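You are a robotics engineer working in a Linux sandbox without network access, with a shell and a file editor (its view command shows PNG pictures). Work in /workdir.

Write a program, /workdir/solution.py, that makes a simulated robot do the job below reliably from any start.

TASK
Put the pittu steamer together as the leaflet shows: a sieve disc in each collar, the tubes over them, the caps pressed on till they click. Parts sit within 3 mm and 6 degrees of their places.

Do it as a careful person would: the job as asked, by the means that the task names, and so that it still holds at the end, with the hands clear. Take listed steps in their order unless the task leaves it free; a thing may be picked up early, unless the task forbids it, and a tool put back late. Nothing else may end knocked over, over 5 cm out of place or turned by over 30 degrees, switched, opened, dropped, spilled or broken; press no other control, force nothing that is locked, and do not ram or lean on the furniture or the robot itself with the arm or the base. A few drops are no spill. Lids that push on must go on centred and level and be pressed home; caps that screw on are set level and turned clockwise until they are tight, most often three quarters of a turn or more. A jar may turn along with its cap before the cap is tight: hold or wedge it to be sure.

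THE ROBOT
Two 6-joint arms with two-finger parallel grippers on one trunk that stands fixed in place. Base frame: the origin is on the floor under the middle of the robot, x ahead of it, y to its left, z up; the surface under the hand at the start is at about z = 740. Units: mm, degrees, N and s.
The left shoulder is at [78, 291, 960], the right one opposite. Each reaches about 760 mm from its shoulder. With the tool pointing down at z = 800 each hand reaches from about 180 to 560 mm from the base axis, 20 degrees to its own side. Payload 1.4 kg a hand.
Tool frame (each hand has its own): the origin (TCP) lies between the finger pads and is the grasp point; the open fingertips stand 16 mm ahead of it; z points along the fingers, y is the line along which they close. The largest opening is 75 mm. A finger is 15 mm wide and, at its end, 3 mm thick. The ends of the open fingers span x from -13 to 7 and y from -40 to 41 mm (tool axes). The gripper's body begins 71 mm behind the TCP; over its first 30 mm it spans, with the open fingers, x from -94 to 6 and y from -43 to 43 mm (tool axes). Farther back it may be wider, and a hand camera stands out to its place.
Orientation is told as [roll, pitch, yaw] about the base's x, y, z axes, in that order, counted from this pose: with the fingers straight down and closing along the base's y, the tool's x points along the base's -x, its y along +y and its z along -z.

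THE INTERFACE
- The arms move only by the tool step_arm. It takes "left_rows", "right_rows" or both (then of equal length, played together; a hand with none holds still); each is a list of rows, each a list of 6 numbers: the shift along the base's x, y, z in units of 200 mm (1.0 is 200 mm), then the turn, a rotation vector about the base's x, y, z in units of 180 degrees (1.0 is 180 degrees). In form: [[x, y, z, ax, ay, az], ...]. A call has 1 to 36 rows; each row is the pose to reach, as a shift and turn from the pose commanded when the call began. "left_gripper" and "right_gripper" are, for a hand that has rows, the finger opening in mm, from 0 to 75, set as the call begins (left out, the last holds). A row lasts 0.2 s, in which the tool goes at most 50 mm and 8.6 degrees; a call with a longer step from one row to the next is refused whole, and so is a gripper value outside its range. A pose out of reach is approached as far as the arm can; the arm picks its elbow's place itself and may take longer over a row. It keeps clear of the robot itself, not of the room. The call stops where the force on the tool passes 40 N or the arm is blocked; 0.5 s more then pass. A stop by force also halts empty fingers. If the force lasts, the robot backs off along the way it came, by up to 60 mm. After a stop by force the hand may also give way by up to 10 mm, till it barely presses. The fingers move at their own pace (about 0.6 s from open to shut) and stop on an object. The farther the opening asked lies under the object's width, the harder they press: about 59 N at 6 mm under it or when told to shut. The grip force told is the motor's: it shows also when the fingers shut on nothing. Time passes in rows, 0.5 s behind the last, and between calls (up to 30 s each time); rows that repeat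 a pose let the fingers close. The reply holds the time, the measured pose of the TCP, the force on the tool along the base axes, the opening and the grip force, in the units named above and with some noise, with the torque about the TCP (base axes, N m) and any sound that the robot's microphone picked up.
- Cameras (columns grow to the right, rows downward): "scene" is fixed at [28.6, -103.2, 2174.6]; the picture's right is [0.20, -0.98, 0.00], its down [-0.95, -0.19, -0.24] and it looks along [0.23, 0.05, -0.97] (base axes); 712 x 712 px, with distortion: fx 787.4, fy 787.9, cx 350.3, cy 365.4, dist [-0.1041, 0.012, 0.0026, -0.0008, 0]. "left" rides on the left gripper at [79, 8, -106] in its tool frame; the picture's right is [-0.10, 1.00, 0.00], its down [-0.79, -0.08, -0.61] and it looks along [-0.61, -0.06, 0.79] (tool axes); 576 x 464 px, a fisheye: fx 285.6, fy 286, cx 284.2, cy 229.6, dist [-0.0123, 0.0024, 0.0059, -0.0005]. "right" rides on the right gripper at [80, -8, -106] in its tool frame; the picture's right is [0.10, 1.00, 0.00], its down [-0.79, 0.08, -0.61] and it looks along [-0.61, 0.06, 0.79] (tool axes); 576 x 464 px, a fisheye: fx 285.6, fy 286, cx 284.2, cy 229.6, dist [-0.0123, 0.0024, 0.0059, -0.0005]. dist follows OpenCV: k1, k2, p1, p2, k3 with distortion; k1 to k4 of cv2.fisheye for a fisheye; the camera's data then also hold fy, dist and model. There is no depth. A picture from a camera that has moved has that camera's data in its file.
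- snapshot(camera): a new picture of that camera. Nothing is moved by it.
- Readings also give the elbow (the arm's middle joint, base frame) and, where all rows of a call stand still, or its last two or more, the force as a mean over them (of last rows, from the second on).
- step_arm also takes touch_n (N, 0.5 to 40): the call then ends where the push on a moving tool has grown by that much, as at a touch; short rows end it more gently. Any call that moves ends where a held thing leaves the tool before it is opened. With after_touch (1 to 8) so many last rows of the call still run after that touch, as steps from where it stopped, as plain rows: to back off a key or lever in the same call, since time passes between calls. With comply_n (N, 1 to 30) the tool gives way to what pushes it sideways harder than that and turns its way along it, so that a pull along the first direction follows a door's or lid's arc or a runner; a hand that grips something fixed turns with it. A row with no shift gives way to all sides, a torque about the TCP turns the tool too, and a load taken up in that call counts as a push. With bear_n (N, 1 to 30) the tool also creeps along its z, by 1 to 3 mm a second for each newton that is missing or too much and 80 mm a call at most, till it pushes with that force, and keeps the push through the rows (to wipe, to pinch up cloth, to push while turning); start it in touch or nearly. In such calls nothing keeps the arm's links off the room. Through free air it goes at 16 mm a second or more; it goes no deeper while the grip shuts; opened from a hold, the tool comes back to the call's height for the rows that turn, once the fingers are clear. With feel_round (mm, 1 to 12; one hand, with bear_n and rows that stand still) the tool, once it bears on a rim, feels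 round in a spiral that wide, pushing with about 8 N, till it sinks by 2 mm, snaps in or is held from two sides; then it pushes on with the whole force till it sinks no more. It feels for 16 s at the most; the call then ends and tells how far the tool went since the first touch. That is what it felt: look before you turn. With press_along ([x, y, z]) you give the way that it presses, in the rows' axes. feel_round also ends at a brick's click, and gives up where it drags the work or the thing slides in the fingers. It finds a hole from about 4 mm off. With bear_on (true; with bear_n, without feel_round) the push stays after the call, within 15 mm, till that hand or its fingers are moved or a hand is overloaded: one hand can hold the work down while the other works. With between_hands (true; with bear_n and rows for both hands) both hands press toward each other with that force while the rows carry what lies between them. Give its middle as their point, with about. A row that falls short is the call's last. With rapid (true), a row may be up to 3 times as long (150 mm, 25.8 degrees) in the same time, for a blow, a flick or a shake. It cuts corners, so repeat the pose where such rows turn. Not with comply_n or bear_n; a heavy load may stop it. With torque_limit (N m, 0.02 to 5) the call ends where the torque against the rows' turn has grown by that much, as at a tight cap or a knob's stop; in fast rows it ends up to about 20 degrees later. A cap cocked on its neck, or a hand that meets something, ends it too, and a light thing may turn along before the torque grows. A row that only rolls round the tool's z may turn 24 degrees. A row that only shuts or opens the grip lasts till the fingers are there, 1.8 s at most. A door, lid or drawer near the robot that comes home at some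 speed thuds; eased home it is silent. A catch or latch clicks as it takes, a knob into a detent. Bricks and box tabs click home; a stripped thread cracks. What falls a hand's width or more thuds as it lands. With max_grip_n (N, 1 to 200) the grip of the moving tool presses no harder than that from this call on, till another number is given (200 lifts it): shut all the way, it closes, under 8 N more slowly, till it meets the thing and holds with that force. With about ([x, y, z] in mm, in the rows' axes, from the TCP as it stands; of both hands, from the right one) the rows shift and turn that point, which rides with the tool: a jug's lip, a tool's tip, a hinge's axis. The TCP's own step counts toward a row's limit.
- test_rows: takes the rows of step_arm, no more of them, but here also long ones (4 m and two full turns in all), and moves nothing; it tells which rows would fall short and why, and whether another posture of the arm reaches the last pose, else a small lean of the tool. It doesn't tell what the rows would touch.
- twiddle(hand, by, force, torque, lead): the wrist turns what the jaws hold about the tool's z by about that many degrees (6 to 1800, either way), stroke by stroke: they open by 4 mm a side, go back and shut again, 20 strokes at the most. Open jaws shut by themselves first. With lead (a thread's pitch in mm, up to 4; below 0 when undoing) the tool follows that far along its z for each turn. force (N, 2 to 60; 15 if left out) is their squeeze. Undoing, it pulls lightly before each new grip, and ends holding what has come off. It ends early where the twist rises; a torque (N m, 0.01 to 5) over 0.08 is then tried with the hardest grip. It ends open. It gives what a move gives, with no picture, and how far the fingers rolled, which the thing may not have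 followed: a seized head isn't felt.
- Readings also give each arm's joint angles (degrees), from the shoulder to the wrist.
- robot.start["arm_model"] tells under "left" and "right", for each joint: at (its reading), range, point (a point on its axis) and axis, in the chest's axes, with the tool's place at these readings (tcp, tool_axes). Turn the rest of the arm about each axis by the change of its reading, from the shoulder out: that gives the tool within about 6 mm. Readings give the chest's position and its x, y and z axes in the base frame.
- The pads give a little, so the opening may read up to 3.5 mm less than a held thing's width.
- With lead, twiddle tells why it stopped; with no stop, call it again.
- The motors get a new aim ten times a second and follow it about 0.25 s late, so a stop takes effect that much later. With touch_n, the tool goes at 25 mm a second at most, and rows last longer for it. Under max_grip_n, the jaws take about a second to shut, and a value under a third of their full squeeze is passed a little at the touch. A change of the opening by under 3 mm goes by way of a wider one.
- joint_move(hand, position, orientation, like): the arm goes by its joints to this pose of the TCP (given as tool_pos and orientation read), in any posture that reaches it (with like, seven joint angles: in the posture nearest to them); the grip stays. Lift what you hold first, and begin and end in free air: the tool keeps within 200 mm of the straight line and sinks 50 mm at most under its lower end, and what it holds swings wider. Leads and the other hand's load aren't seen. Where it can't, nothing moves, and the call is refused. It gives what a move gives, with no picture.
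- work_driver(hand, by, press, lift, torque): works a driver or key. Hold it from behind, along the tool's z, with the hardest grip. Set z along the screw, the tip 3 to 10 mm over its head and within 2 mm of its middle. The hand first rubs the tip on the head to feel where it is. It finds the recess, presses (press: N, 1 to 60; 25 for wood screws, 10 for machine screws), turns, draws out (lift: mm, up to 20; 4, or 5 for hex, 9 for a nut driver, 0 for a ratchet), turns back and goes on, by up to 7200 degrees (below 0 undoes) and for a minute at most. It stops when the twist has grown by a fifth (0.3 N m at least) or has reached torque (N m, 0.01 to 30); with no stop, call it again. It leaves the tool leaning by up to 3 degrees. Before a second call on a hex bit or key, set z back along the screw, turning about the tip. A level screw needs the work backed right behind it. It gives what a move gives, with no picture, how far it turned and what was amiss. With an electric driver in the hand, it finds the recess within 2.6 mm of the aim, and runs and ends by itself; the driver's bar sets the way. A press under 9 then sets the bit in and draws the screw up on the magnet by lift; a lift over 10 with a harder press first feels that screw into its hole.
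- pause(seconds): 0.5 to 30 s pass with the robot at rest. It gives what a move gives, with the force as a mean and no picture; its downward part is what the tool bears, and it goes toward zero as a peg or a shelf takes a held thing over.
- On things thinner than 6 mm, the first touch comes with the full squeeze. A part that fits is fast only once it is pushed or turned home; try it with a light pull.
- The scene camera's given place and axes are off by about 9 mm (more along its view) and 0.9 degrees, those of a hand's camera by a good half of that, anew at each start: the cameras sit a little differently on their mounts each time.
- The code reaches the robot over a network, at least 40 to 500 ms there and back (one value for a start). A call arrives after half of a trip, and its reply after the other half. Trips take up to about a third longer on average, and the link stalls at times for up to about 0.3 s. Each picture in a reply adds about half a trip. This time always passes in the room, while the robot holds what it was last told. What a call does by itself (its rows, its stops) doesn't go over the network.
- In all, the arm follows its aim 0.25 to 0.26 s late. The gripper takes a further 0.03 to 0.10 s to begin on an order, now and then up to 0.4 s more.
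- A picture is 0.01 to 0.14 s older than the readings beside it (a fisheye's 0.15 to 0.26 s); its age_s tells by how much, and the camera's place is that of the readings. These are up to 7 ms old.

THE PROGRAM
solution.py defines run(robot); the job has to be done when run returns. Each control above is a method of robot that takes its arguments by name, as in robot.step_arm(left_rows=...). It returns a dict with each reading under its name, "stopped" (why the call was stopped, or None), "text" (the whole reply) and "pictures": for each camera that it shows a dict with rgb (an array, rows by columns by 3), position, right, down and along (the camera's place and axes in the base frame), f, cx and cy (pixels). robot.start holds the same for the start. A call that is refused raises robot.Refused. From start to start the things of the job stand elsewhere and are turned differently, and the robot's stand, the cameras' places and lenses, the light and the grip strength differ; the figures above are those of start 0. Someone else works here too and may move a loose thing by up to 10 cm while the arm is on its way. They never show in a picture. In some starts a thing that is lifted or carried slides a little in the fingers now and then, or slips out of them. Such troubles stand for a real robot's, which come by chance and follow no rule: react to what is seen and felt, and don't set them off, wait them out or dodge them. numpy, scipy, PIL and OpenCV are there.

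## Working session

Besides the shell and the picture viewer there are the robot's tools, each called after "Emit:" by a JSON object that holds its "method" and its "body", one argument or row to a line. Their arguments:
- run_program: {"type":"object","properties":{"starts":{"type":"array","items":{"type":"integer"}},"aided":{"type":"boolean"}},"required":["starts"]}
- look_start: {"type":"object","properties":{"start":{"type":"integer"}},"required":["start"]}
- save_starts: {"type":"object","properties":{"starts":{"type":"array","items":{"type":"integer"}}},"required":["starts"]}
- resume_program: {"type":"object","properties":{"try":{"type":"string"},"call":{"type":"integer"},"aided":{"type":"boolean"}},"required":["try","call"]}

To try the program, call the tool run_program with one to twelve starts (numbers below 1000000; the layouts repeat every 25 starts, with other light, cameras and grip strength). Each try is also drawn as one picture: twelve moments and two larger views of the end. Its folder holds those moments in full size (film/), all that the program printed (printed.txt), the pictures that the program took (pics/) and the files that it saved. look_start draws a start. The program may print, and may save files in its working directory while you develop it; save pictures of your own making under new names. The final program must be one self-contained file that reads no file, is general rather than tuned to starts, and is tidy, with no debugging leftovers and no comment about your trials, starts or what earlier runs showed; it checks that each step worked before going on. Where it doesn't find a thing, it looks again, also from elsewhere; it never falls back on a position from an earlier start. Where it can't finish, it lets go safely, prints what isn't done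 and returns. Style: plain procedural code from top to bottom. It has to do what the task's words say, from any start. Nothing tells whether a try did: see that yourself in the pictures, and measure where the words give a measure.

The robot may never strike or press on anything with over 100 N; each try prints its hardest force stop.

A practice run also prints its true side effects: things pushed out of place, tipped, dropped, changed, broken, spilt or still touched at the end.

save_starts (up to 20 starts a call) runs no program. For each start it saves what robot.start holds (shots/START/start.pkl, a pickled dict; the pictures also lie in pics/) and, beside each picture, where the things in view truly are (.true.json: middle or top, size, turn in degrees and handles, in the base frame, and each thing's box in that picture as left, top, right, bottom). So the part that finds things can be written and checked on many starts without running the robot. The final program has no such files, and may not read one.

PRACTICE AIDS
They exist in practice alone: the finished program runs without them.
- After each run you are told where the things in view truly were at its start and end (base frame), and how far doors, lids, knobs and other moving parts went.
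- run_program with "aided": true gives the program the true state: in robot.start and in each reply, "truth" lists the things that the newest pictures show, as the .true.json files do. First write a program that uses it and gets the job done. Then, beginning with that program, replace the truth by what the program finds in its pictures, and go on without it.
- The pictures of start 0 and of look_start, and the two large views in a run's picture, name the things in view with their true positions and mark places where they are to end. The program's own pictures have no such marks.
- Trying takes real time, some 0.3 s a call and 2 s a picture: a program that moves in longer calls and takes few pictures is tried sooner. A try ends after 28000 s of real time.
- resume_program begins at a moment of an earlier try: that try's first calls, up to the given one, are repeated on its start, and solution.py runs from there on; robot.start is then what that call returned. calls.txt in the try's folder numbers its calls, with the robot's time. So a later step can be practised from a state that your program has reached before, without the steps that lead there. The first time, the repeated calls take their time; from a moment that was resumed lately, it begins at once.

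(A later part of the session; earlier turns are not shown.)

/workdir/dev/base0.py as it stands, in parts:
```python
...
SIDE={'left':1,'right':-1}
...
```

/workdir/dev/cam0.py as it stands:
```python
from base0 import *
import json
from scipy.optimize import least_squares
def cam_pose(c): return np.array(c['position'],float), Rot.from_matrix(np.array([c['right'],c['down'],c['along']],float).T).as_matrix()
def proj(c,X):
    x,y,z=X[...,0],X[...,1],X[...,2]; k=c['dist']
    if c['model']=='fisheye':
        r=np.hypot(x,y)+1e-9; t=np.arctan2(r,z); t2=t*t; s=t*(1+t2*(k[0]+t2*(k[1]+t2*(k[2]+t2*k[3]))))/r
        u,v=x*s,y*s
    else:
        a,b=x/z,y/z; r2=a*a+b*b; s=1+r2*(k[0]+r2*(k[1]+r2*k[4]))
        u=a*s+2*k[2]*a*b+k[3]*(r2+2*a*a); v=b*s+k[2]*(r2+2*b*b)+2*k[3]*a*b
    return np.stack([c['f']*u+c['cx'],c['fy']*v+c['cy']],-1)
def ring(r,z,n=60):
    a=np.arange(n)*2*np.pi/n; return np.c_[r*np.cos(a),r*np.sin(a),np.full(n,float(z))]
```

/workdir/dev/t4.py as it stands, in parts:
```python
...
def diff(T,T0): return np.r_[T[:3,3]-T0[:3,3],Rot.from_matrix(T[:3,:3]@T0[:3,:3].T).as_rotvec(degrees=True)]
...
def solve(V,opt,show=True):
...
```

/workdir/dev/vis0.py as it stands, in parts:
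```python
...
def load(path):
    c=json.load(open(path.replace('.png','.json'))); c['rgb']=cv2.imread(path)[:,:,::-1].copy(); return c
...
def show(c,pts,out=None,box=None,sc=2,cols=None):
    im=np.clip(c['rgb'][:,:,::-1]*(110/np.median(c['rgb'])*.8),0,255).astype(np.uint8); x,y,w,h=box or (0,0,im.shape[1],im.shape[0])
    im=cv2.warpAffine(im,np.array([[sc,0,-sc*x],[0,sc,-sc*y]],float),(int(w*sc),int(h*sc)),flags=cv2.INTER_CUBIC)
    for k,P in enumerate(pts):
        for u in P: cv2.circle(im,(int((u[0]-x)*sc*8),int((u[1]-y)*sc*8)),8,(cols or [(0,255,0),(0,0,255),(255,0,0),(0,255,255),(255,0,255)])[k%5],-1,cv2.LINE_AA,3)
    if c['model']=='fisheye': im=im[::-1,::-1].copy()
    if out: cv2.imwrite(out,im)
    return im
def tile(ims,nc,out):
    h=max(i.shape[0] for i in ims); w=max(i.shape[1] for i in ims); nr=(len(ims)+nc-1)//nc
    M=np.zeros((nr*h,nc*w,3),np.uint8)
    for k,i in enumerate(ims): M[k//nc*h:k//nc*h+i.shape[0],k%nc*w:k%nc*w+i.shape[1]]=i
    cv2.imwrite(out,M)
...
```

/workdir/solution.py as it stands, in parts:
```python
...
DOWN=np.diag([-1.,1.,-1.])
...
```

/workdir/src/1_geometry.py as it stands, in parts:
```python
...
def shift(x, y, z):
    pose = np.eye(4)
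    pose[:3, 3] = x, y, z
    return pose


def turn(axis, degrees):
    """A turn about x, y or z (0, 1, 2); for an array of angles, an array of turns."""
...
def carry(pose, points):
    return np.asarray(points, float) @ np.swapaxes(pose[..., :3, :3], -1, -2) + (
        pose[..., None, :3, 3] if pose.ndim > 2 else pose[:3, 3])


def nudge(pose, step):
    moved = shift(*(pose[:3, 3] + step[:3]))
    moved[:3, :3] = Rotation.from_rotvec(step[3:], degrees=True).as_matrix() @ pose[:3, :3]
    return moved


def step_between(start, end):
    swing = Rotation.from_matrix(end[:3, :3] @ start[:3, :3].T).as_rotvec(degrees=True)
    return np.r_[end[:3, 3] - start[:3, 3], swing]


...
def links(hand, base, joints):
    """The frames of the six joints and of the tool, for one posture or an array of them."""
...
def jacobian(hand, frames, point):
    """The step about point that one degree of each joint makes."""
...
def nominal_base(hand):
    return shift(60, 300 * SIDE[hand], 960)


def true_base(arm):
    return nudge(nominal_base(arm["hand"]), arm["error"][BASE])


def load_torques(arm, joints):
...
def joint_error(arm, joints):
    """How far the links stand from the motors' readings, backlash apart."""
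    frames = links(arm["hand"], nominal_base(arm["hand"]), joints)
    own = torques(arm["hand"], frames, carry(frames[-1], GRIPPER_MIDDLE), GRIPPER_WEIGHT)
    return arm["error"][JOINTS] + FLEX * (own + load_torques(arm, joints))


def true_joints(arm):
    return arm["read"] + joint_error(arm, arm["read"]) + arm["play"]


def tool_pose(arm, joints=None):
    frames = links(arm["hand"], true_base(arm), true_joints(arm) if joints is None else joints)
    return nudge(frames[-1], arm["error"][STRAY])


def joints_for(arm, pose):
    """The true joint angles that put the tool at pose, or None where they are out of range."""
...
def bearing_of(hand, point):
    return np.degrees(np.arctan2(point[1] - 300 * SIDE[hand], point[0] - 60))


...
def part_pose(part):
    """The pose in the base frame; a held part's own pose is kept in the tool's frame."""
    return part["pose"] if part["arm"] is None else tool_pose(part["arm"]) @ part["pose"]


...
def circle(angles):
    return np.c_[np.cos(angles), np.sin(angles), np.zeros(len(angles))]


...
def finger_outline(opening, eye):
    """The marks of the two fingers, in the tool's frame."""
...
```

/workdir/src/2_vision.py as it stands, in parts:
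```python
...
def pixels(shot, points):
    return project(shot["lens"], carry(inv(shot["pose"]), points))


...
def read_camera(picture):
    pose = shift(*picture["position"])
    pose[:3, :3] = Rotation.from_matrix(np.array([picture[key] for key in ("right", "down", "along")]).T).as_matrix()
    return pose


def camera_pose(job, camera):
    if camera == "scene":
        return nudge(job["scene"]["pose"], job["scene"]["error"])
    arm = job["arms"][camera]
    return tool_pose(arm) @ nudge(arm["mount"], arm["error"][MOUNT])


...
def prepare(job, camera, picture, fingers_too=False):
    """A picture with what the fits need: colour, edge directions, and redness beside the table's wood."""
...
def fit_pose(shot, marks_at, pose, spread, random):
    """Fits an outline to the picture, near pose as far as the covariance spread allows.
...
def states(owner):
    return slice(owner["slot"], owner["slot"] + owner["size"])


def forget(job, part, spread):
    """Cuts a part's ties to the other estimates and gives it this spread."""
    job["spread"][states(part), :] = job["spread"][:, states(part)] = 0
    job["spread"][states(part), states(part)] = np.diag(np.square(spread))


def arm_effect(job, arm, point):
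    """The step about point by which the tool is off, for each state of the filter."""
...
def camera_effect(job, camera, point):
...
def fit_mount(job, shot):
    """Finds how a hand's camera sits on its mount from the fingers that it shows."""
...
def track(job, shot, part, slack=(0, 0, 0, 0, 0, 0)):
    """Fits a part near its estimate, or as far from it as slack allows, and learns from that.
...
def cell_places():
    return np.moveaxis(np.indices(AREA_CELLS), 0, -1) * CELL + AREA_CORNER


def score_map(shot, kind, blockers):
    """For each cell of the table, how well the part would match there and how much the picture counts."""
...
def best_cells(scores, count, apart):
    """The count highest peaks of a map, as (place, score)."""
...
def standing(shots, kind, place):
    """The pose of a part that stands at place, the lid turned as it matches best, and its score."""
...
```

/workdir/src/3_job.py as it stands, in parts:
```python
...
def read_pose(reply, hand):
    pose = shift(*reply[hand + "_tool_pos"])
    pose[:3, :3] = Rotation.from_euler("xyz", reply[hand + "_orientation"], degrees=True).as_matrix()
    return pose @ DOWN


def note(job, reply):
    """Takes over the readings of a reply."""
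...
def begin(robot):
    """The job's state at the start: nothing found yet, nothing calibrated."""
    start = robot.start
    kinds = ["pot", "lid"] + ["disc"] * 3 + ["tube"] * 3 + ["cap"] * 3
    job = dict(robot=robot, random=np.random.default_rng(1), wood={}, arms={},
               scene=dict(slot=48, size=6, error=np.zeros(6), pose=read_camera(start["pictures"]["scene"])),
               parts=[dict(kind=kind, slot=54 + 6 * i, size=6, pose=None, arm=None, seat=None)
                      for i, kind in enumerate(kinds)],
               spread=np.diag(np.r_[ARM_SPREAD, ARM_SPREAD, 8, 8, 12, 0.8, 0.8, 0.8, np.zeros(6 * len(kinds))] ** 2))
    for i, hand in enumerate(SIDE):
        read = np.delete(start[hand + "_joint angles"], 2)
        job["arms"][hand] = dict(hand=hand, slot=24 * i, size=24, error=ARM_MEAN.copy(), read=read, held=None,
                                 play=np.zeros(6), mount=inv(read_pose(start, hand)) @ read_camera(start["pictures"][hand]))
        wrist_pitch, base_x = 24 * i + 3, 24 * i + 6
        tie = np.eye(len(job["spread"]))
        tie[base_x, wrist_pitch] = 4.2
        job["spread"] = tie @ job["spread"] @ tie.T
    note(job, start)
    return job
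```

```bash
cd /workdir/dev; cat > u2.py <<'E'
import pickle,types,time,sys,json,glob
exec(''.join(open(f'../src/{f}.py').read() for f in ('1_geometry','2_vision','3_job')))
np.set_printoptions(precision=2,suppress=True,linewidth=200)
import fing
from vis0 import show,tile
M=pickle.load(open('mounts.pkl','rb')); ims=[]
for s,h in [(5,'right'),(11,'right'),(16,'left'),(17,'right'),(19,'right'),(21,'left'),(27,'left'),(30,'right'),(0,'left')]:
    job=begin(types.SimpleNamespace(start=pickle.load(open(f'../shots/{s}/start.pkl','rb')))); arm=job['arms'][h]
    pic=job['robot'].start['pictures'][h]; shot=prepare(job,h,pic,True); tool=tool_pose(arm); eye=carry(inv(tool),shot['pose'][:3,3])
    def marks_at(pose):
        marks = finger_outline(arm["opening"], eye)
        return np.c_[carry(pose, marks[:, :3]), marks[:, 3:6] @ pose[:3, :3].T, marks[:, 6:]]
    effect = arm_effect(job, arm, tool[:3, 3]) - camera_effect(job, arm["hand"], tool[:3, 3]); spread = effect @ job["spread"] @ effect.T
    R=[fit_pose(shot, marks_at, tool, spread, job["random"]) for k in range(6)]
    print(s,h,M[s,h][:3],[(round(q,2),(-tool[:3,:3].T@st[:3]+[0,0,2]).round(0).tolist()) for st,_,q in R])
    st=max(R,key=lambda r:r[2])[0]
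    ims.append(show(pic,[pixels(shot,marks_at(nudge(tool,st))[:,:3])],box=(70,150,440,260),sc=1.3))
tile(ims,3,'../view/a.png')
E
python u2.py
```

```text
5 right [-2.2  -1.6  -4.04] [(np.float64(0.71), [-10.0, 4.0, 10.0]), (np.float64(0.7), [-10.0, 4.0, 10.0]), (np.float64(0.71), [-10.0, 4.0, 10.0]), (np.float64(0.71), [-10.0, 4.0, 10.0]), (np.float64(0.71), [-10.0, 4.0, 10.0]), (np.float64(0.71), [-10.0, 4.0, 10.0])]
11 right [-8.17  0.04 13.39] [(np.float64(0.68), [-8.0, -0.0, 17.0]), (np.float64(0.68), [-8.0, -0.0, 17.0]), (np.float64(0.68), [-8.0, -0.0, 17.0]), (np.float64(0.68), [-8.0, -0.0, 17.0]), (np.float64(0.68), [-8.0, -0.0, 17.0]), (np.float64(0.68), [-8.0, -0.0, 17.0])]
16 left [4.96 1.54 2.56] [(np.float64(0.66), [-0.0, 9.0, -0.0]), (np.float64(0.66), [-0.0, 9.0, -0.0]), (np.float64(0.66), [-0.0, 9.0, -0.0]), (np.float64(0.66), [-0.0, 9.0, -0.0]), (np.float64(0.66), [-0.0, 9.0, -0.0]), (np.float64(0.66), [-0.0, 9.0, -0.0])]
17 right [ 4.7   2.62 -4.58] [(np.float64(0.69), [9.0, 4.0, -1.0]), (np.float64(0.69), [9.0, 4.0, -1.0]), (np.float64(0.69), [9.0, 4.0, -1.0]), (np.float64(0.69), [9.0, 4.0, -1.0]), (np.float64(0.69), [9.0, 4.0, -1.0]), (np.float64(0.69), [9.0, 4.0, -1.0])]
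19 right [  4.25   3.51 -13.16] [(np.float64(0.75), [-6.0, 9.0, 2.0]), (np.float64(0.75), [-6.0, 9.0, 2.0]), (np.float64(0.75), [-6.0, 9.0, 2.0]), (np.float64(0.75), [-6.0, 9.0, 2.0]), (np.float64(0.75), [-6.0, 9.0, 2.0]), (np.float64(0.75), [-6.0, 9.0, 2.0])]
21 left [ 0.93 -2.62 -0.43] [(np.float64(0.69), [3.0, -6.0, 4.0]), (np.float64(0.69), [3.0, -6.0, 4.0]), (np.float64(0.69), [3.0, -6.0, 4.0]), (np.float64(0.69), [3.0, -6.0, 4.0]), (np.float64(0.69), [3.0, -6.0, 4.0]), (np.float64(0.69), [3.0, -6.0, 4.0])]
27 left [  5.39  -2.73 -12.4 ] [(np.float64(0.7), [-4.0, -8.0, 2.0]), (np.float64(0.7), [-4.0, -8.0, 2.0]), (np.float64(0.7), [-4.0, -8.0, 2.0]), (np.float64(0.7), [-4.0, -8.0, 2.0]), (np.float64(0.7), [-4.0, -8.0, 2.0]), (np.float64(0.7), [-4.0, -8.0, 2.0])]
30 right [ 1.23 -1.38 -5.1 ] [(np.float64(0.67), [-7.0, -4.0, 7.0]), (np.float64(0.66), [-7.0, -4.0, 7.0]), (np.float64(0.66), [-7.0, -4.0, 7.0]), (np.float64(0.66), [-7.0, -4.0, 7.0]), (np.float64(0.66), [-7.0, -4.0, 7.0]), (np.float64(0.66), [-7.0, -4.0, 7.0])]
0 left [ 1.03 -2.81  1.66] [(np.float64(0.74), [1.0, -3.0, 2.0]), (np.float64(0.74), [1.0, -3.0, 2.0]), (np.float64(0.74), [1.0, -3.0, 2.0]), (np.float64(0.74), [1.0, -3.0, 2.0]), (np.float64(0.74), [1.0, -3.0, 2.0]), (np.float64(0.74), [1.0, -3.0, 2.0])]
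```

View /workdir/view/a.png

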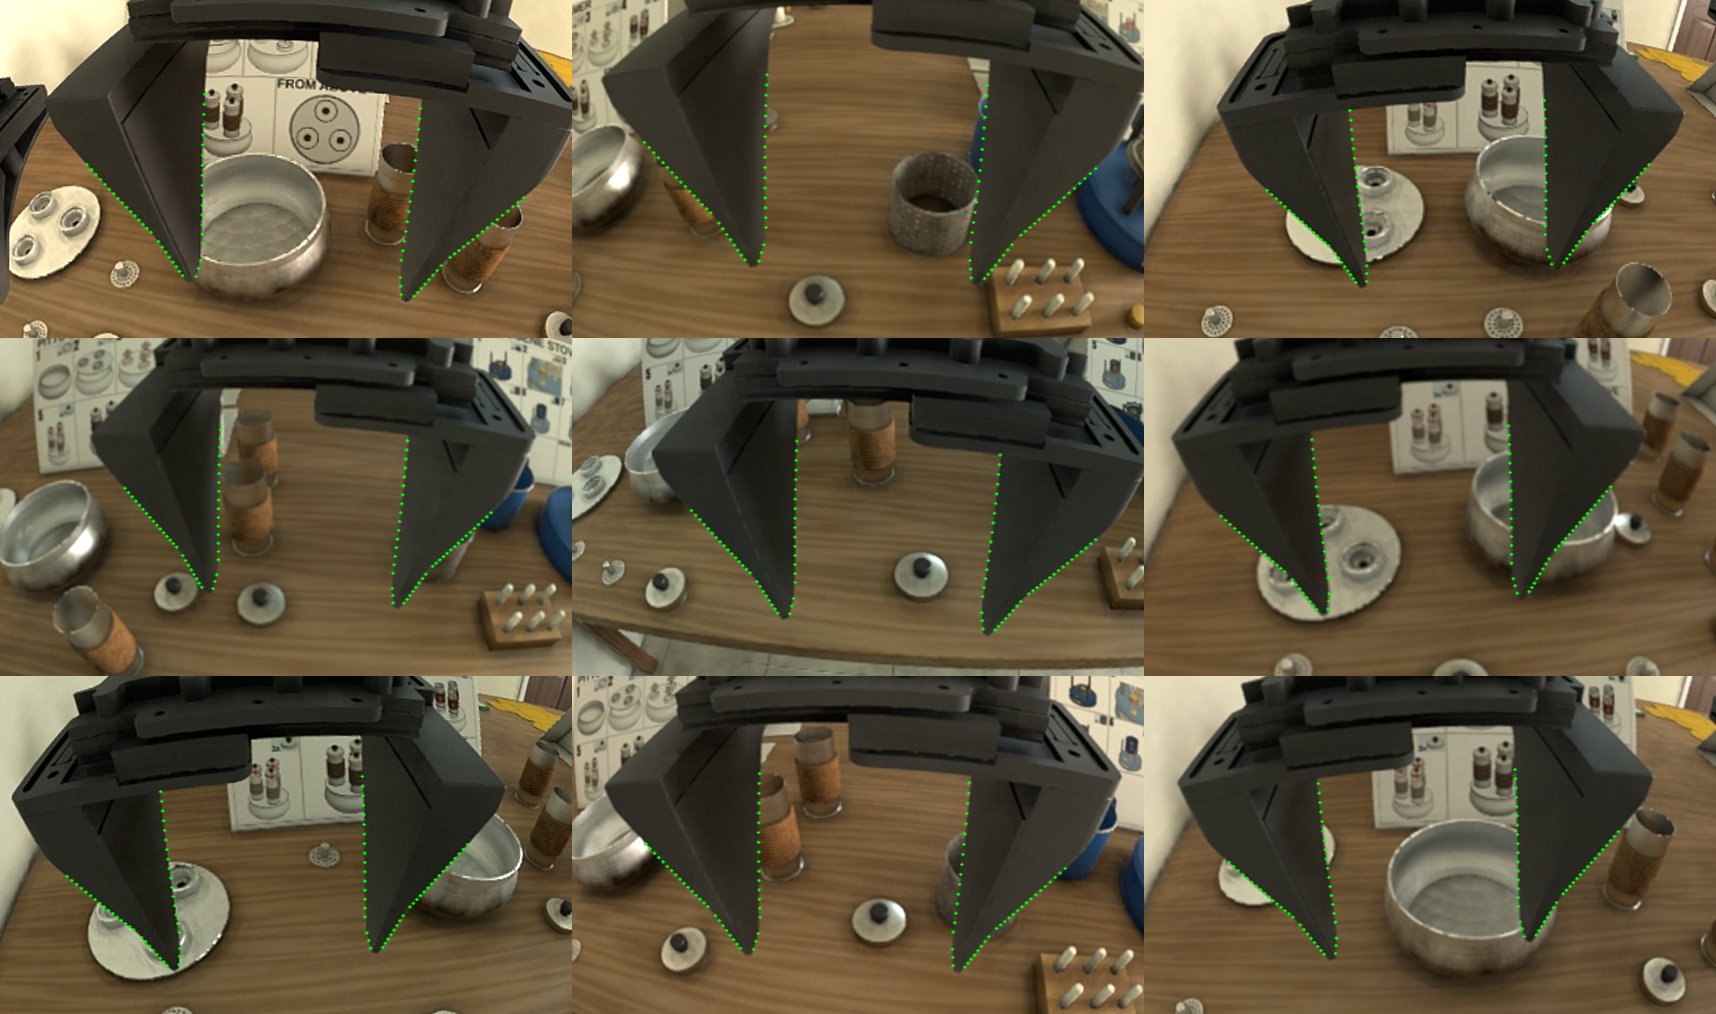

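```bash
cd /workdir/dev; cat > lib.py <<'E'
import pickle,types,time,sys,json,glob,os
os.environ['OMP_NUM_THREADS']='1'; os.environ['OPENBLAS_NUM_THREADS']='1'
for _f in sorted(glob.glob('/workdir/src/[0-9]_*.py')): exec(compile(open(_f).read(),_f,'exec'))
np.set_printoptions(precision=2,suppress=True,linewidth=200); cv2.setNumThreads(1)
from vis0 import show,tile,load
KIND={'steamer pot':'pot','three-collar lid':'lid','sieve disc':'disc','steaming tube':'tube','tube cap':'cap'}
def start_of(s): return pickle.load(open(f'/workdir/shots/{s}/start.pkl','rb'))
def things_of(s):
    out={}
    for k in (s%25,s%25+25):
        for f in glob.glob(f'/workdir/shots/{k}/pics/*.true.json'):
            for t in json.load(open(f))['things']: out[(t['name'],*t['centre'])]=t
        if k==s%25 and s<25: break
    return list(out.values())
E
cat > u3.py <<'E'
from lib import *
res={}
for s in range(int(sys.argv[1]),int(sys.argv[2])):
    job=begin(types.SimpleNamespace(start=start_of(s))); th=things_of(s)
    for cam in ('scene','left','right'):
        pic=job['robot'].start['pictures'][cam]
        if cam!='scene': fit_mount(job,prepare(job,cam,pic,True))
        shot=prepare(job,cam,pic); t0=time.time()
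        for kind in ('lid','pot','disc','cap','tube'):
            sc,ct=score_map(shot,kind,[]); tr=np.array([t['centre'][:2] for t in th if KIND.get(t['name'])==kind]).reshape(-1,2)
            for pl,v in best_cells(sc*(ct>.3),5 if kind not in('lid','pot') else 3,45):
                if v<.15: continue
                pose,v2=standing([shot],kind,pl); d=norm(tr-pl,axis=1).min() if len(tr) else 999
                near=min([(norm(np.array(t['centre'][:2])-pl),t['name']) for t in th])
                res.setdefault((cam=='scene',kind,d<45),[]).append((round(v,2),round(v2,2),s,cam,pl.tolist(),round(near[0]),near[1]))
print(time.time()-t0)
pickle.dump(res,open(f'u3_{sys.argv[1]}.pkl','wb'))
E
cat > u3b.py <<'E'
import pickle,numpy as np
res={}
for f in ('u3_0.pkl','u3_13.pkl'):
    for k,v in pickle.load(open(f,'rb')).items(): res.setdefault(k,[]).extend(v)
for sc in (True,False):
    for kind in ('lid','pot','disc','cap','tube'):
        T=res.get((sc,kind,True),[]); F=sorted(res.get((sc,kind,False),[]),key=lambda r:-r[1])
        print('scene' if sc else 'hand',kind,len(T),np.percentile([t[1] for t in T],[0,10,30,50,90]).round(2),'false',len(F),[(float(f[1]),*f[2:]) for f in F[:4]],[float(f[1]) for f in F[4:20:3]])
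E
time (python u3.py 0 13 & python u3.py 13 25; wait); python u3b.py
```

```text
3.287353277206421
3.1781444549560547
scene lid 18 [0.62 0.75 0.76 0.8  0.82] false 57 [(0.4, 2, 'scene', [546.0, 10.0], 5, 'steamer pot'), (0.39, 9, 'scene', [642.0, -70.0], 33, 'steamer pot'), (0.38, 10, 'scene', [590.0, 26.0], 33, 'steamer pot'), (0.37, 0, 'scene', [502.0, 130.0], 40, 'steamer pot')] [0.37, 0.36, 0.35, 0.34, 0.34, 0.33]
scene pot 27 [0.56 0.66 0.85 0.89 0.92] false 48 [(0.96, 19, 'scene', [498.0, 98.0], 44, 'three-collar lid'), (0.95, 1, 'scene', [558.0, 182.0], 21, 'three-collar lid'), (0.95, 9, 'scene', [590.0, 226.0], 20, 'three-collar lid'), (0.95, 14, 'scene', [638.0, 226.0], 25, 'three-collar lid')] [0.95, 0.94, 0.94, 0.9, 0.87, 0.56]
scene disc 47 [0.59 0.75 0.79 0.82 0.83] false 78 [(0.76, 17, 'scene', [542.0, 130.0], 74, 'three-collar lid'), (0.75, 17, 'scene', [542.0, 218.0], 42, 'three-collar lid'), (0.72, 9, 'scene', [586.0, 282.0], 53, 'three-collar lid'), (0.72, 17, 'scene', [618.0, 174.0], 46, 'three-collar lid')] [0.71, 0.7, 0.69, 0.69, 0.68, 0.67]
scene cap 70 [0.77 0.9  0.92 0.93 0.94] false 55 [(0.84, 17, 'scene', [542.0, 218.0], 42, 'three-collar lid'), (0.83, 17, 'scene', [542.0, 130.0], 74, 'three-collar lid'), (0.82, 9, 'scene', [590.0, 282.0], 51, 'three-collar lid'), (0.81, 9, 'scene', [582.0, 194.0], 48, 'three-collar lid')] [0.81, 0.79, 0.78, 0.78, 0.77, 0.77]
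scene tube 72 [0.16 0.52 0.57 0.6  0.65] false 51 [(0.36, 20, 'scene', [514.0, -178.0], 46, 'tube cap'), (0.36, 20, 'scene', [570.0, -306.0], 59, 'tube cap'), (0.34, 14, 'scene', [486.0, -166.0], 5, 'tube cap'), (0.33, 0, 'scene', [374.0, -326.0], 49, 'tube cap')] [0.33, 0.32, 0.28, 0.27, 0.27, 0.26]
hand lid 27 [0.29 0.4  0.56 0.63 0.7 ] false 123 [(0.53, 2, 'right', [570.0, 394.0], 49, 'three-collar lid'), (0.51, 6, 'right', [570.0, 346.0], 60, 'three-collar lid'), (0.51, 7, 'right', [706.0, 266.0], 52, 'three-collar lid'), (0.45, 10, 'right', [582.0, 286.0], 60, 'three-collar lid')] [0.43, 0.39, 0.38, 0.37, 0.36, 0.35]
hand pot 34 [0.45 0.49 0.61 0.72 0.83] false 116 [(0.85, 2, 'right', [486.0, 226.0], 130, 'sieve disc'), (0.84, 0, 'right', [558.0, 274.0], 104, 'three-collar lid'), (0.82, 16, 'right', [478.0, 42.0], 92, 'three-collar lid'), (0.79, 5, 'right', [422.0, 170.0], 85, 'sieve disc')] [0.79, 0.76, 0.7, 0.69, 0.66, 0.62]
hand disc 109 [0.47 0.57 0.69 0.75 0.82] false 141 [(0.72, 9, 'right', [454.0, -266.0], 16, 'tube cap'), (0.71, 12, 'right', [254.0, -74.0], 48, 'sieve disc'), (0.62, 1, 'right', [386.0, 42.0], 45, 'sieve disc'), (0.61, 6, 'right', [390.0, -338.0], 20, 'tube cap')] [0.59, 0.58, 0.57, 0.56, 0.55, 0.54]
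hand cap 106 [0.46 0.64 0.74 0.81 0.93] false 144 [(0.81, 16, 'left', [314.0, -294.0], 66, 'tube cap'), (0.79, 12, 'left', [366.0, -258.0], 51, 'tube cap'), (0.78, 20, 'left', [382.0, -170.0], 48, 'tube cap'), (0.75, 20, 'left', [486.0, -194.0], 54, 'tube cap')] [0.74, 0.7, 0.65, 0.63, 0.62, 0.6]
hand tube 108 [0.13 0.17 0.26 0.46 0.63] false 83 [(0.59, 10, 'left', [610.0, -306.0], 45, 'steaming tube'), (0.57, 2, 'left', [690.0, -234.0], 77, 'steaming tube'), (0.56, 4, 'left', [598.0, -258.0], 51, 'steaming tube'), (0.52, 24, 'left', [582.0, -398.0], 74, 'steaming tube')] [0.49, 0.47, 0.45, 0.39, 0.37, 0.32]
real	2m29.542s
user	4m47.343s
sys	0m0.892s
```

```bash
cd /workdir/dev; cat > u4.py <<'E'
from lib import *
ims=[]; sc=.27
for s in range(25):
    im=np.full((int(720*sc),int(1250*sc),3),255,np.uint8); px=lambda p:(int((580-p[1])*sc),int((900-p[0])*sc))
    for h,r,c in (('right',490,(0,160,0)),('left',580,(200,120,0))): cv2.circle(im,px((60,300*SIDE[h])),int(r*sc),c,1)
    for t in things_of(s):
        k=KIND.get(t['name'])
        if t['name']=='leaflet':
            P=carry(shift(*t['centre'])@turn(2,t['yaw']),[(x*t['size'][0]/2,y*t['size'][1]/2,0) for x,y in ((1,1),(1,-1),(-1,-1),(-1,1))]); cv2.polylines(im,[np.array([px(p) for p in P])],True,(0,0,0))
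        else: cv2.circle(im,px(t['centre']),int(t['size'][0]/2*sc),{'pot':(90,90,90),'lid':(200,200,200),'disc':(255,0,0),'tube':(0,90,220),'cap':(0,0,0),None:(200,0,200)}[k],-1 if k else 1)
    cv2.putText(im,str(s),(4,14),0,.5,(0,0,255)); cv2.rectangle(im,(0,0),(im.shape[1]-1,im.shape[0]-1),(0,0,0)); ims.append(im)
tile(ims,5,'../view/a.png')
E
python u4.py
```

```text
(no output)
```

View /workdir/view/a.png

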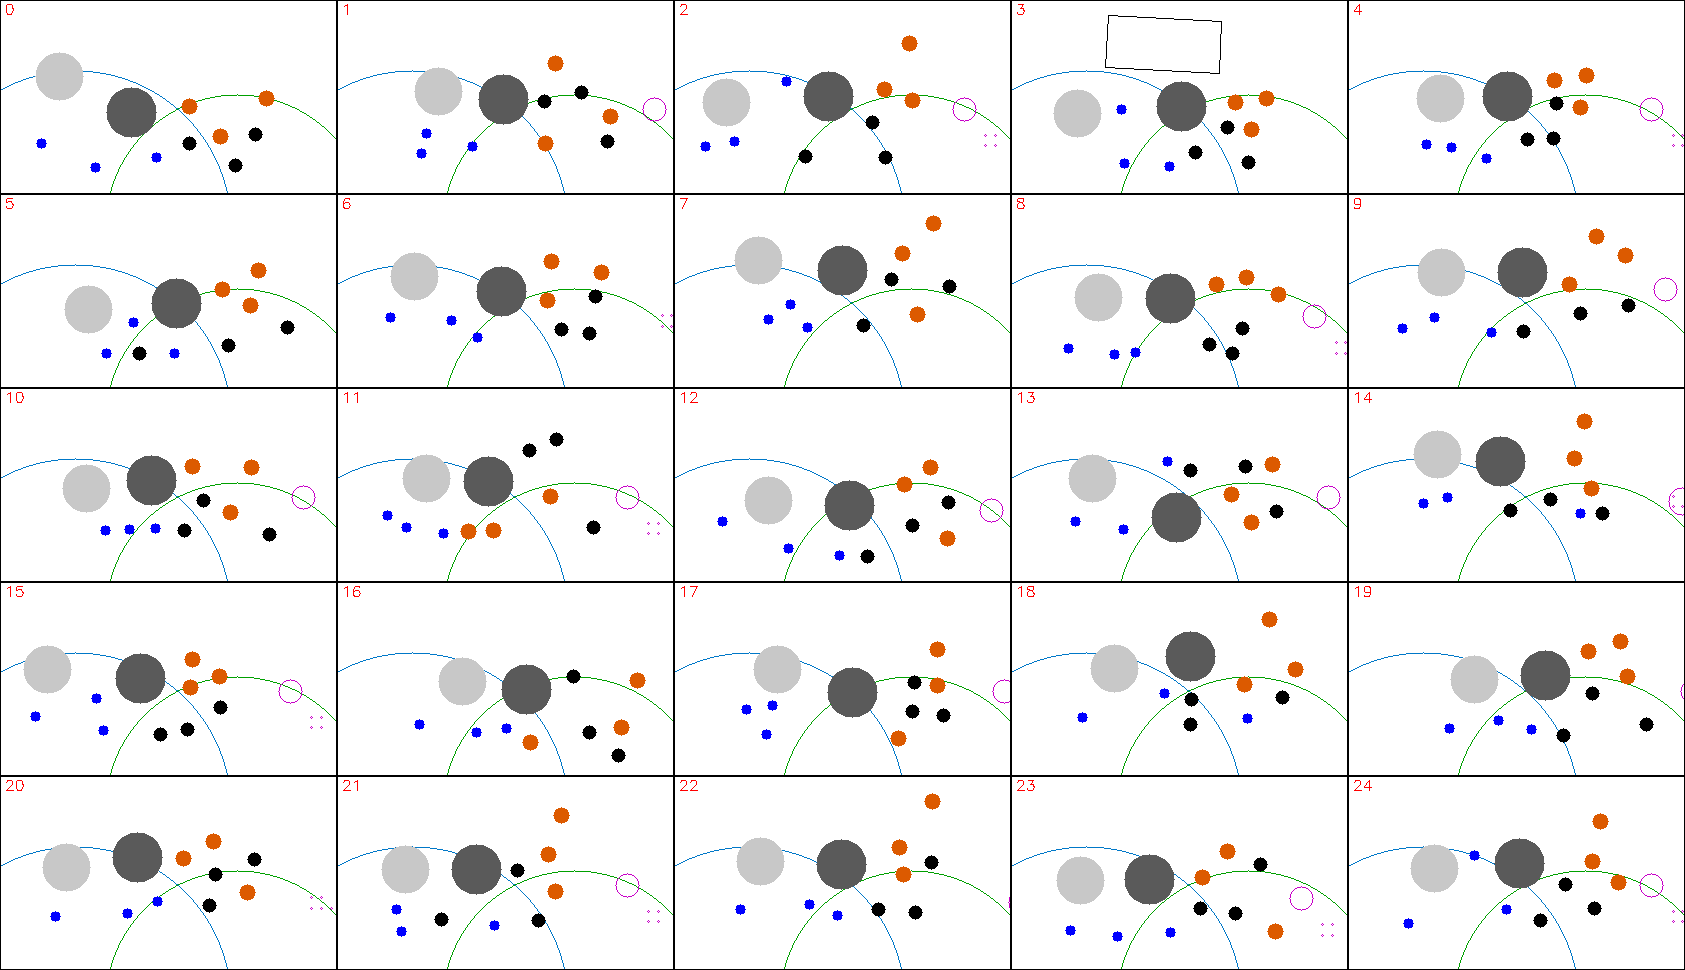

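```bash
cd /workdir/src; python - <<'E'
s=open('3_job.py').read()
s=s.replace("""play=np.zeros(6), mount=inv(read_pose(start, hand)) @ read_camera(start["pictures"][hand]))""",
"""play=np.zeros(6), command=read, friction=FRICTION.copy(), droop=DROOP.copy(),
                                 mount=inv(read_pose(start, hand)) @ read_camera(start["pictures"][hand]))""")
s=s.replace("wood={}, arms={},","wood={}, arms={}, clutter=None,")
open('3_job.py','w').write(s)
E
cat > 4_motion.py <<'E'


# ---------------------------------------------------------------- moving the soft joints
# A joint moves only once its command leads it by its friction (in degrees). The commands allow for that and
# for the load, and each free move refines the figures.

STIFFNESS = np.array([1.4, 1.4, 1.4, 0.175, 0.175, 0.175])
FRICTION = np.array([0.42, 1.45, 1.15, 1.25, 1.0, 0.8])
DROOP = np.array([0.0, -0.15, -0.15, 0.0, 0.0, 0.0])
ROW_UNITS = np.array([200.0] * 3 + [180.0] * 3)


def motor_pose(hand, joints):
    return links(hand, nominal_base(hand), joints)[-1]


def at_ease(arm):
    """The command that leaves every joint in the middle of its friction."""
    return arm["read"] + arm["droop"] - load_torques(arm, arm["read"]) / STIFFNESS


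def take_command(job, arm, joints):
    """Sets the command outright, where it is not known any more."""
    pose = motor_pose(arm["hand"], joints)
    angles = Rotation.from_matrix((pose @ DOWN)[:3, :3]).as_euler("xyz", degrees=True)
    arm["command"] = joints
    try:
        note(job, job["robot"].joint_move(hand=arm["hand"], position=pose[:3, 3].tolist(), orientation=angles.tolist(),
                                          like=np.insert(joints, 2, 0.0).tolist()))
    except job["robot"].Refused as refusal:
        log("joint_move refused", refusal)  #dev
        return False
    return True


def send(job, arm, commands, opening=None):
    """Plays joint commands, one a row. Returns why the arm was stopped, or None."""
    hand, rows, last = arm["hand"], [], arm["command"]
    for command in commands:
        step = step_between(motor_pose(hand, last), motor_pose(hand, command))
        count = int(max(norm(step[:3]) / 45, norm(step[3:]) / 7.7)) + 1
        rows += list(np.linspace(last, command, count + 1)[1:])
        last = command
    for first in range(0, len(rows), 36):
        origin, batch = motor_pose(hand, arm["command"]), rows[first:first + 36]
        order = {hand + "_rows": [(step_between(origin, motor_pose(hand, row)) / ROW_UNITS).tolist() for row in batch]}
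        if opening is not None:
            order[hand + "_gripper"] = float(opening)
        reply = note(job, job["robot"].step_arm(**order))
        arm["command"], arm["reply"] = batch[-1], reply
        if reply["stopped"]:
            log("STOPPED", reply["stopped"], reply["text"][:300])  #dev
            take_command(job, arm, at_ease(arm))
            return reply["stopped"]
    return None


def set_jaws(job, arm, opening):
    return send(job, arm, [at_ease(arm)] * 4, opening)


def glide(job, arm, waypoints, speed=40.0, opening=None, free=True):
    """Moves smoothly through true joint angles at up to speed mm a row. Returns why it was stopped, or None."""
    corners = np.vstack([true_joints(arm), waypoints])
    legs = np.abs(np.diff(corners, axis=0))
    lengths = np.r_[0, np.cumsum(np.maximum(norm(legs[:, :3] * (8, 8, 6), axis=1), legs[:, 3:].max(1) * 6) + 1e-6)]
    share = np.linspace(0, 1, int(1.5 * lengths[-1] / speed + np.sqrt(lengths[-1]) / 5) + 3)[1:]
    reached = lengths[-1] * share**2 * (3 - 2 * share)
    push, last, commands = np.zeros(6), corners[0], []
    for joints in np.array([np.interp(reached, lengths, column) for column in corners.T]).T:
        push, last = np.clip(push + (joints - last) / 0.08, -1, 1), joints
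        motors = joints - joint_error(arm, joints - arm["error"][JOINTS]) + push * BACKLASH - (1 - abs(push)) * arm["play"]
        commands.append(motors + push * arm["friction"] + arm["droop"] - load_torques(arm, motors) / STIFFNESS)
    stopped = send(job, arm, commands + commands[-1:] * 3 + [commands[-1] - push * arm["friction"]], opening)
    miss = arm["read"] - motors
    log("  glide", arm["hand"][0], len(commands), "push", push.round(1), "miss", miss, level=2)  #dev
    if free and not stopped:
        if abs(miss).max() > 4:
            take_command(job, arm, at_ease(arm))
            return "held back"
        miss = np.clip(miss, -1.0, 1.0) * (abs(push) == 1)
        arm["droop"] -= 0.4 * miss
        arm["friction"] = np.clip(arm["friction"] - 0.2 * miss * push, 0.6 * FRICTION, 1.5 * FRICTION)
    return stopped


def settle(job, arm, joints, point, within, tries=5):
    """Corrects the posture till a point that rides with the tool is within so many mm of its aim, seen from above.

    The last millimetres are left to the wrist, whose steps are the finest.
    """
    wanted = tool_pose(arm, joints)
    for attempt in range(tries + 1):
        now = true_joints(arm)
        pose = tool_pose(arm)
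        off, swing = carry(wanted, point) - carry(pose, point), norm(step_between(pose, wanted)[3:])
        log("  settle", attempt, off, round(swing, 2), level=2)  #dev
        if norm(off[:2]) < within and abs(off[2]) < 1.5 * within + 0.5 and swing < 1.6:
            return True
        if attempt == tries:
            break
        goal = joints
        if norm(off[:2]) < 3.5 and abs(off[2]) < 1.5 * within + 0.3 and swing < 1.0:
            moves = jacobian(arm["hand"], links(arm["hand"], true_base(arm), now), carry(pose, point))[:2, 3:5]
            goal = now + np.r_[0, 0, 0, np.linalg.solve(moves, off[:2]), 0]
        if glide(job, arm, [np.where(abs(goal - now) > 0.08, goal, now)]):
            break
    return False
E
cat > 6_survey.py <<'E'


# ---------------------------------------------------------------- looking

REST = np.array([5.0, -22.0, 105.0, 80.0, 90.0, 0.0])
VIEWS = (((340, 230, 1000), -25, 10), ((370, 340, 970), 15, 15), ((470, 200, 980), 0, 30))
ON_TABLE = np.array([1.0, 1.0, 0.0, 0.0, 0.0, 1.0])
SURE = {"lid": 0.5, "pot": 0.5, "cap": 0.6, "disc": 0.55, "tube": 0.42}


def snap(job, camera, fingers_too=False):
    picture = job["robot"].snapshot(camera=camera)["pictures"][camera]
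    if fingers_too:
        fit_mount(job, prepare(job, camera, picture, True))
    shot = prepare(job, camera, picture)
    shot["rgb"] = picture["rgb"]  #dev
    return shot


def known(job, kind=None):
    return [part for part in job["parts"] if part["pose"] is not None and kind in (None, part["kind"])]


def slack_of(part, amount):
    """How far a part may have got from its estimate."""
    turning = 2.0 if part["kind"] == "lid" else 0.0
    if part["arm"] is not None:
        return np.array([1.0, 0.2, 1.0, 0.3, 1.5, 0.3]) * amount
    if part["seat"] is not None:
        return np.array([1.0, 1.0, 0.3, 0.3, 0.3, turning]) * amount
    return np.array([1.0, 1.0, 0.0, 0.0, 0.0, turning]) * amount


def check_all(job, shot):
    """Tracks every known part in the picture, big ones first, and gives up those that twice were not there."""
    for part in known(job):
        found = track(job, shot, part, slack_of(part, 2.0))
        log("  track", shot["camera"], part["kind"], part_pose(part)[:3, 3], found, round(part.get("quality", 0), 2), round(part.get("surprise", 0), 1), level=2 if found is not None else 9)  #dev
        if found is not None:
            part["trust"] = min(part["trust"] + 1, 2) if found else part["trust"] - 1
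        if part["trust"] < 0 and part["arm"] is None and part["seat"] is None:
            part["pose"] = None
    shot["pose"] = camera_pose(job, shot["camera"])


def discover(job, shot):
    """Searches the whole picture for the parts that are missing."""
    for kind in SURE:
        missing = [part for part in job["parts"] if part["kind"] == kind and part["pose"] is None]
        if not missing:
            continue
        scores, counts = score_map(shot, kind, [(other["kind"], part_pose(other)) for other in known(job)])
        for other in known(job):
            apart = SHAPES[other["kind"]]["radius"] + SHAPES[kind]["radius"] - 12
            scores[norm(cell_places() - part_pose(other)[:2, 3], axis=2) < apart] = 0
        peaks = best_cells(scores * (counts > 0.3), len(missing) + 3, 1.6 * SHAPES[kind]["radius"])
        candidates = [standing([shot], kind, place) for place, score in peaks if score > 0.25]
        for pose, score in sorted(candidates, key=lambda candidate: -candidate[1]):
            if missing and score > SURE[kind]:
                part = missing[0]
                part.update(pose=pose, trust=0, seat=None)
                enter(job, shot, part)
                log("found", shot["camera"], kind, pose[:2, 3], round(score, 2))  #dev
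                if track(job, shot, part, slack_of(part, 2.0)):
                    missing.pop(0)
                else:
                    part["pose"] = None


def enter(job, shot, part):
    """Gives a newly found part the doubt of the camera that found it."""
    forget(job, part, slack_of(part, 4.0) + 0.05)
    middle = carry(part["pose"], UP * SHAPES[part["kind"]]["height"] / 2)
    sight = middle - shot["pose"][:3, 3]
    effect = camera_effect(job, shot["camera"], middle)[:3]
    tie = np.eye(len(job["spread"]))
    tie[part["slot"]:part["slot"] + 2] += effect[:2] - np.outer(sight[:2] / sight[2], effect[2])
    job["spread"] = tie @ job["spread"] @ tie.T
E
cat > ../dev/x1.py <<'E'


def run(robot):
    job = begin(robot)
    for hand, arm in job["arms"].items():
        fit_mount(job, prepare(job, hand, robot.start["pictures"][hand], True))
        take_command(job, arm, REST)
    note(job, robot.pause(seconds=1.0))
    for camera in ("scene", "left", "right"):
        shot = snap(job, camera, camera != "scene")
        check_all(job, shot); discover(job, shot)
    for hand, arm in job["arms"].items():
        for (x, y, z), yaw, lean in VIEWS:
            joints = joints_for(arm, aim((x, y * SIDE[hand], z), yaw * SIDE[hand], lean))
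            log(hand, joints, glide(job, arm, [joints]))
            shot = snap(job, hand); check_all(job, shot); discover(job, shot)
        for k in range(3):
            joints = joints_for(arm, aim((430 + 20 * k, 200 * SIDE[hand], 950 - 15 * k), -15 * SIDE[hand], 25))
            glide(job, arm, [joints]); log("settled", settle(job, arm, joints, np.array([40., 0, 90]), 0.6, 6))
        glide(job, arm, [REST])
    shot = snap(job, "scene"); check_all(job, shot)
    for part in known(job): log(part["kind"], part["pose"][:3, 3], np.sqrt(np.diag(job["spread"]))[states(part)][:2], part["trust"])
    for arm in job["arms"].values(): log(arm["error"], arm["friction"], arm["droop"])
    arm = job["arms"]["left"]
    if abs(robot.start["left_tool_pos"][1] - 146.3) < .2:
      for y in (0, 300):
        for z in (765, 850):
          for lean in (0, 15, 30):
            origin = motor_pose("left", arm["command"])
            rows = [(step_between(origin, aim((x, y, z), bearing_of("left", (300, y)), lean)) / ROW_UNITS).tolist() for x in range(380, 150, -10)]
            r = robot.test_rows(left_rows=rows); log(y, z, lean, {k: v for k, v in r.items() if "short" in k})
E
cat > ../dev/devhead.py <<'E'

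import pickle, time
np.set_printoptions(precision=2, suppress=True, linewidth=220)
cv2.setNumThreads(1)
_LOG = dict(file=None, rec=None)
def log(*a, level=1):
    if level > 3: return
    if _LOG["file"] is None: _LOG["file"] = open("dev.txt", "w")
    rec = _LOG["rec"]
    print(f"[{len(rec.log) if rec else 0} {rec.last.get('t', 0) if rec else 0:.0f}]", *a, file=_LOG["file"], flush=True)
class Rec:
    def __init__(s, robot): s.r = robot; s.start = robot.start; s.Refused = robot.Refused; s.log = []; s.last = robot.start; s.truth = robot.start.get("truth")
    def __getattr__(s, n):
        def f(**k):
            r = getattr(s.r, n)(**k)
            s.log.append((n, k, {a: (b if a != 'pictures' else {c: {x: y for x, y in p.items() if x != 'rgb'} for c, p in b.items()}) for a, b in r.items()}))
            if 'left_tool_pos' in r: s.last = r
            if n == 'snapshot': s.truth = r.get("truth")
            return r
        return f
E
cat > ../dev/devtail.py <<'E'

_run = run
def run(robot):
    rec = _LOG["rec"] = Rec(robot)
    try:
        _run(rec)
    except Exception:
        import traceback; log(traceback.format_exc()); raise
    finally:
        pickle.dump(rec.log, open("log.pkl", "wb")); log("cpu", time.process_time())
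E
cat > ../build.sh <<'E'
#!/bin/bash
# build.sh dev [experiment] | final
cd /workdir
if [ "$1" = final ]; then cat src/[0-9]_*.py | grep -v '#dev$' > solution.py
else { echo 'import os; os.environ["OMP_NUM_THREADS"]=os.environ["OPENBLAS_NUM_THREADS"]="1"'; cat src/1_*.py dev/devhead.py src/[2-9]_*.py $2 dev/devtail.py; } > solution.py; fi
python -m py_compile solution.py && wc -l solution.py
E
chmod +x ../build.sh; ../build.sh dev dev/x1.py
```

```text
1008 solution.py
```

Emit:
{"method": "run_program", "body": {
  "starts": [0,3],
  "aided": true
}}

```text
start 0: the program ran to its end; ended at 110 s after 54 calls; force stops 0; side effects: none; picture: runs/009_start0/film.png
truly, at the start (base frame, mm): steamer pot middle [484.0, 94.0, 781.0], turned 72.0 degrees; three-collar lid middle [617.0, 360.0, 753.0], turned 13.0 degrees; sieve disc middle [317.0, -1.0, 751.0], turned -108.0 degrees; steaming tube middle [506.0, -122.0, 802.0], turned 75.0 degrees; sieve disc middle [370.0, 428.0, 751.0], turned 12.0 degrees; steaming tube middle [536.0, -407.0, 802.0], turned -111.0 degrees; sieve disc middle [278.0, 225.0, 751.0], turned 114.0 degrees; steaming tube middle [396.0, -238.0, 802.0], turned 79.0 degrees; tube cap middle [287.0, -294.0, 755.0], turned 127.0 degrees; tube cap middle [367.0, -120.0, 755.0], turned -166.0 degrees; tube cap middle [403.0, -366.0, 755.0], turned -146.0 degrees
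truly, at the end (base frame, mm): steamer pot middle [484.0, 94.0, 781.0], turned 72.0 degrees; three-collar lid middle [617.0, 360.0, 753.0], turned 13.0 degrees; sieve disc middle [317.0, -1.0, 751.0], turned -108.0 degrees; steaming tube middle [506.0, -122.0, 802.0], turned 75.0 degrees; sieve disc middle [370.0, 428.0, 751.0], turned 12.0 degrees; steaming tube middle [536.0, -407.0, 802.0], turned -111.0 degrees; sieve disc middle [278.0, 225.0, 751.0], turned 114.0 degrees; steaming tube middle [396.0, -238.0, 802.0], turned 79.0 degrees; tube cap middle [287.0, -294.0, 755.0], turned 127.0 degrees; tube cap middle [367.0, -120.0, 755.0], turned -166.0 degrees; tube cap middle [403.0, -366.0, 755.0], turned -146.0 degrees; wide pierced sleeve middle [445.0, -545.0, 778.0], turned -90.0 degrees; stove wick middle [310.0, -624.0, 774.0], turned -90.0 degrees; stove wick middle [350.0, -624.0, 774.0], turned -90.0 degrees

start 3: the program ran to its end; ended at 100 s after 44 calls; force stops 0; side effects: none; picture: runs/009_start3/film.png
truly, at the start (base frame, mm): steamer pot middle [504.0, -51.0, 781.0], turned 84.0 degrees; three-collar lid middle [481.0, 332.0, 753.0], turned 95.0 degrees; sieve disc middle [295.0, 159.0, 751.0], turned -50.0 degrees; steaming tube middle [520.0, -250.0, 802.0], turned -14.0 degrees; sieve disc middle [283.0, -8.0, 751.0], turned -178.0 degrees; steaming tube middle [421.0, -309.0, 802.0], turned 1.0 degrees; sieve disc middle [495.0, 169.0, 751.0], turned 121.0 degrees; steaming tube middle [535.0, -366.0, 802.0], turned -111.0 degrees; tube cap middle [335.0, -103.0, 755.0], turned 163.0 degrees; tube cap middle [427.0, -220.0, 755.0], turned -111.0 degrees; tube cap middle [298.0, -298.0, 755.0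], turned 26.0 degrees; leaflet middle [734.0, 14.0, 873.0], turned -93.0 degrees
truly, at the end (base frame, mm): steamer pot middle [504.0, -51.0, 781.0], turned 84.0 degrees; three-collar lid middle [481.0, 332.0, 753.0], turned 95.0 degrees; sieve disc middle [295.0, 159.0, 751.0], turned -50.0 degrees; steaming tube middle [520.0, -250.0, 802.0], turned -14.0 degrees; sieve disc middle [283.0, -8.0, 751.0], turned -178.0 degrees; steaming tube middle [421.0, -309.0, 802.0], turned 1.0 degrees; sieve disc middle [495.0, 169.0, 751.0], turned 121.0 degrees; steaming tube middle [535.0, -366.0, 802.0], turned -111.0 degrees; tube cap middle [335.0, -103.0, 755.0], turned 163.0 degrees; tube cap middle [427.0, -220.0, 755.0], turned -111.0 degrees; tube cap middle [298.0, -298.0, 755.0], turned 26.0 degrees; wide pierced sleeve middle [445.0, -545.0, 778.0], turned -90.0 degrees; stove wick middle [310.0, -624.0, 774.0], turned -90.0 degrees; stove wick middle [350.0, -624.0, 774.0], turned -90.0 degrees
```

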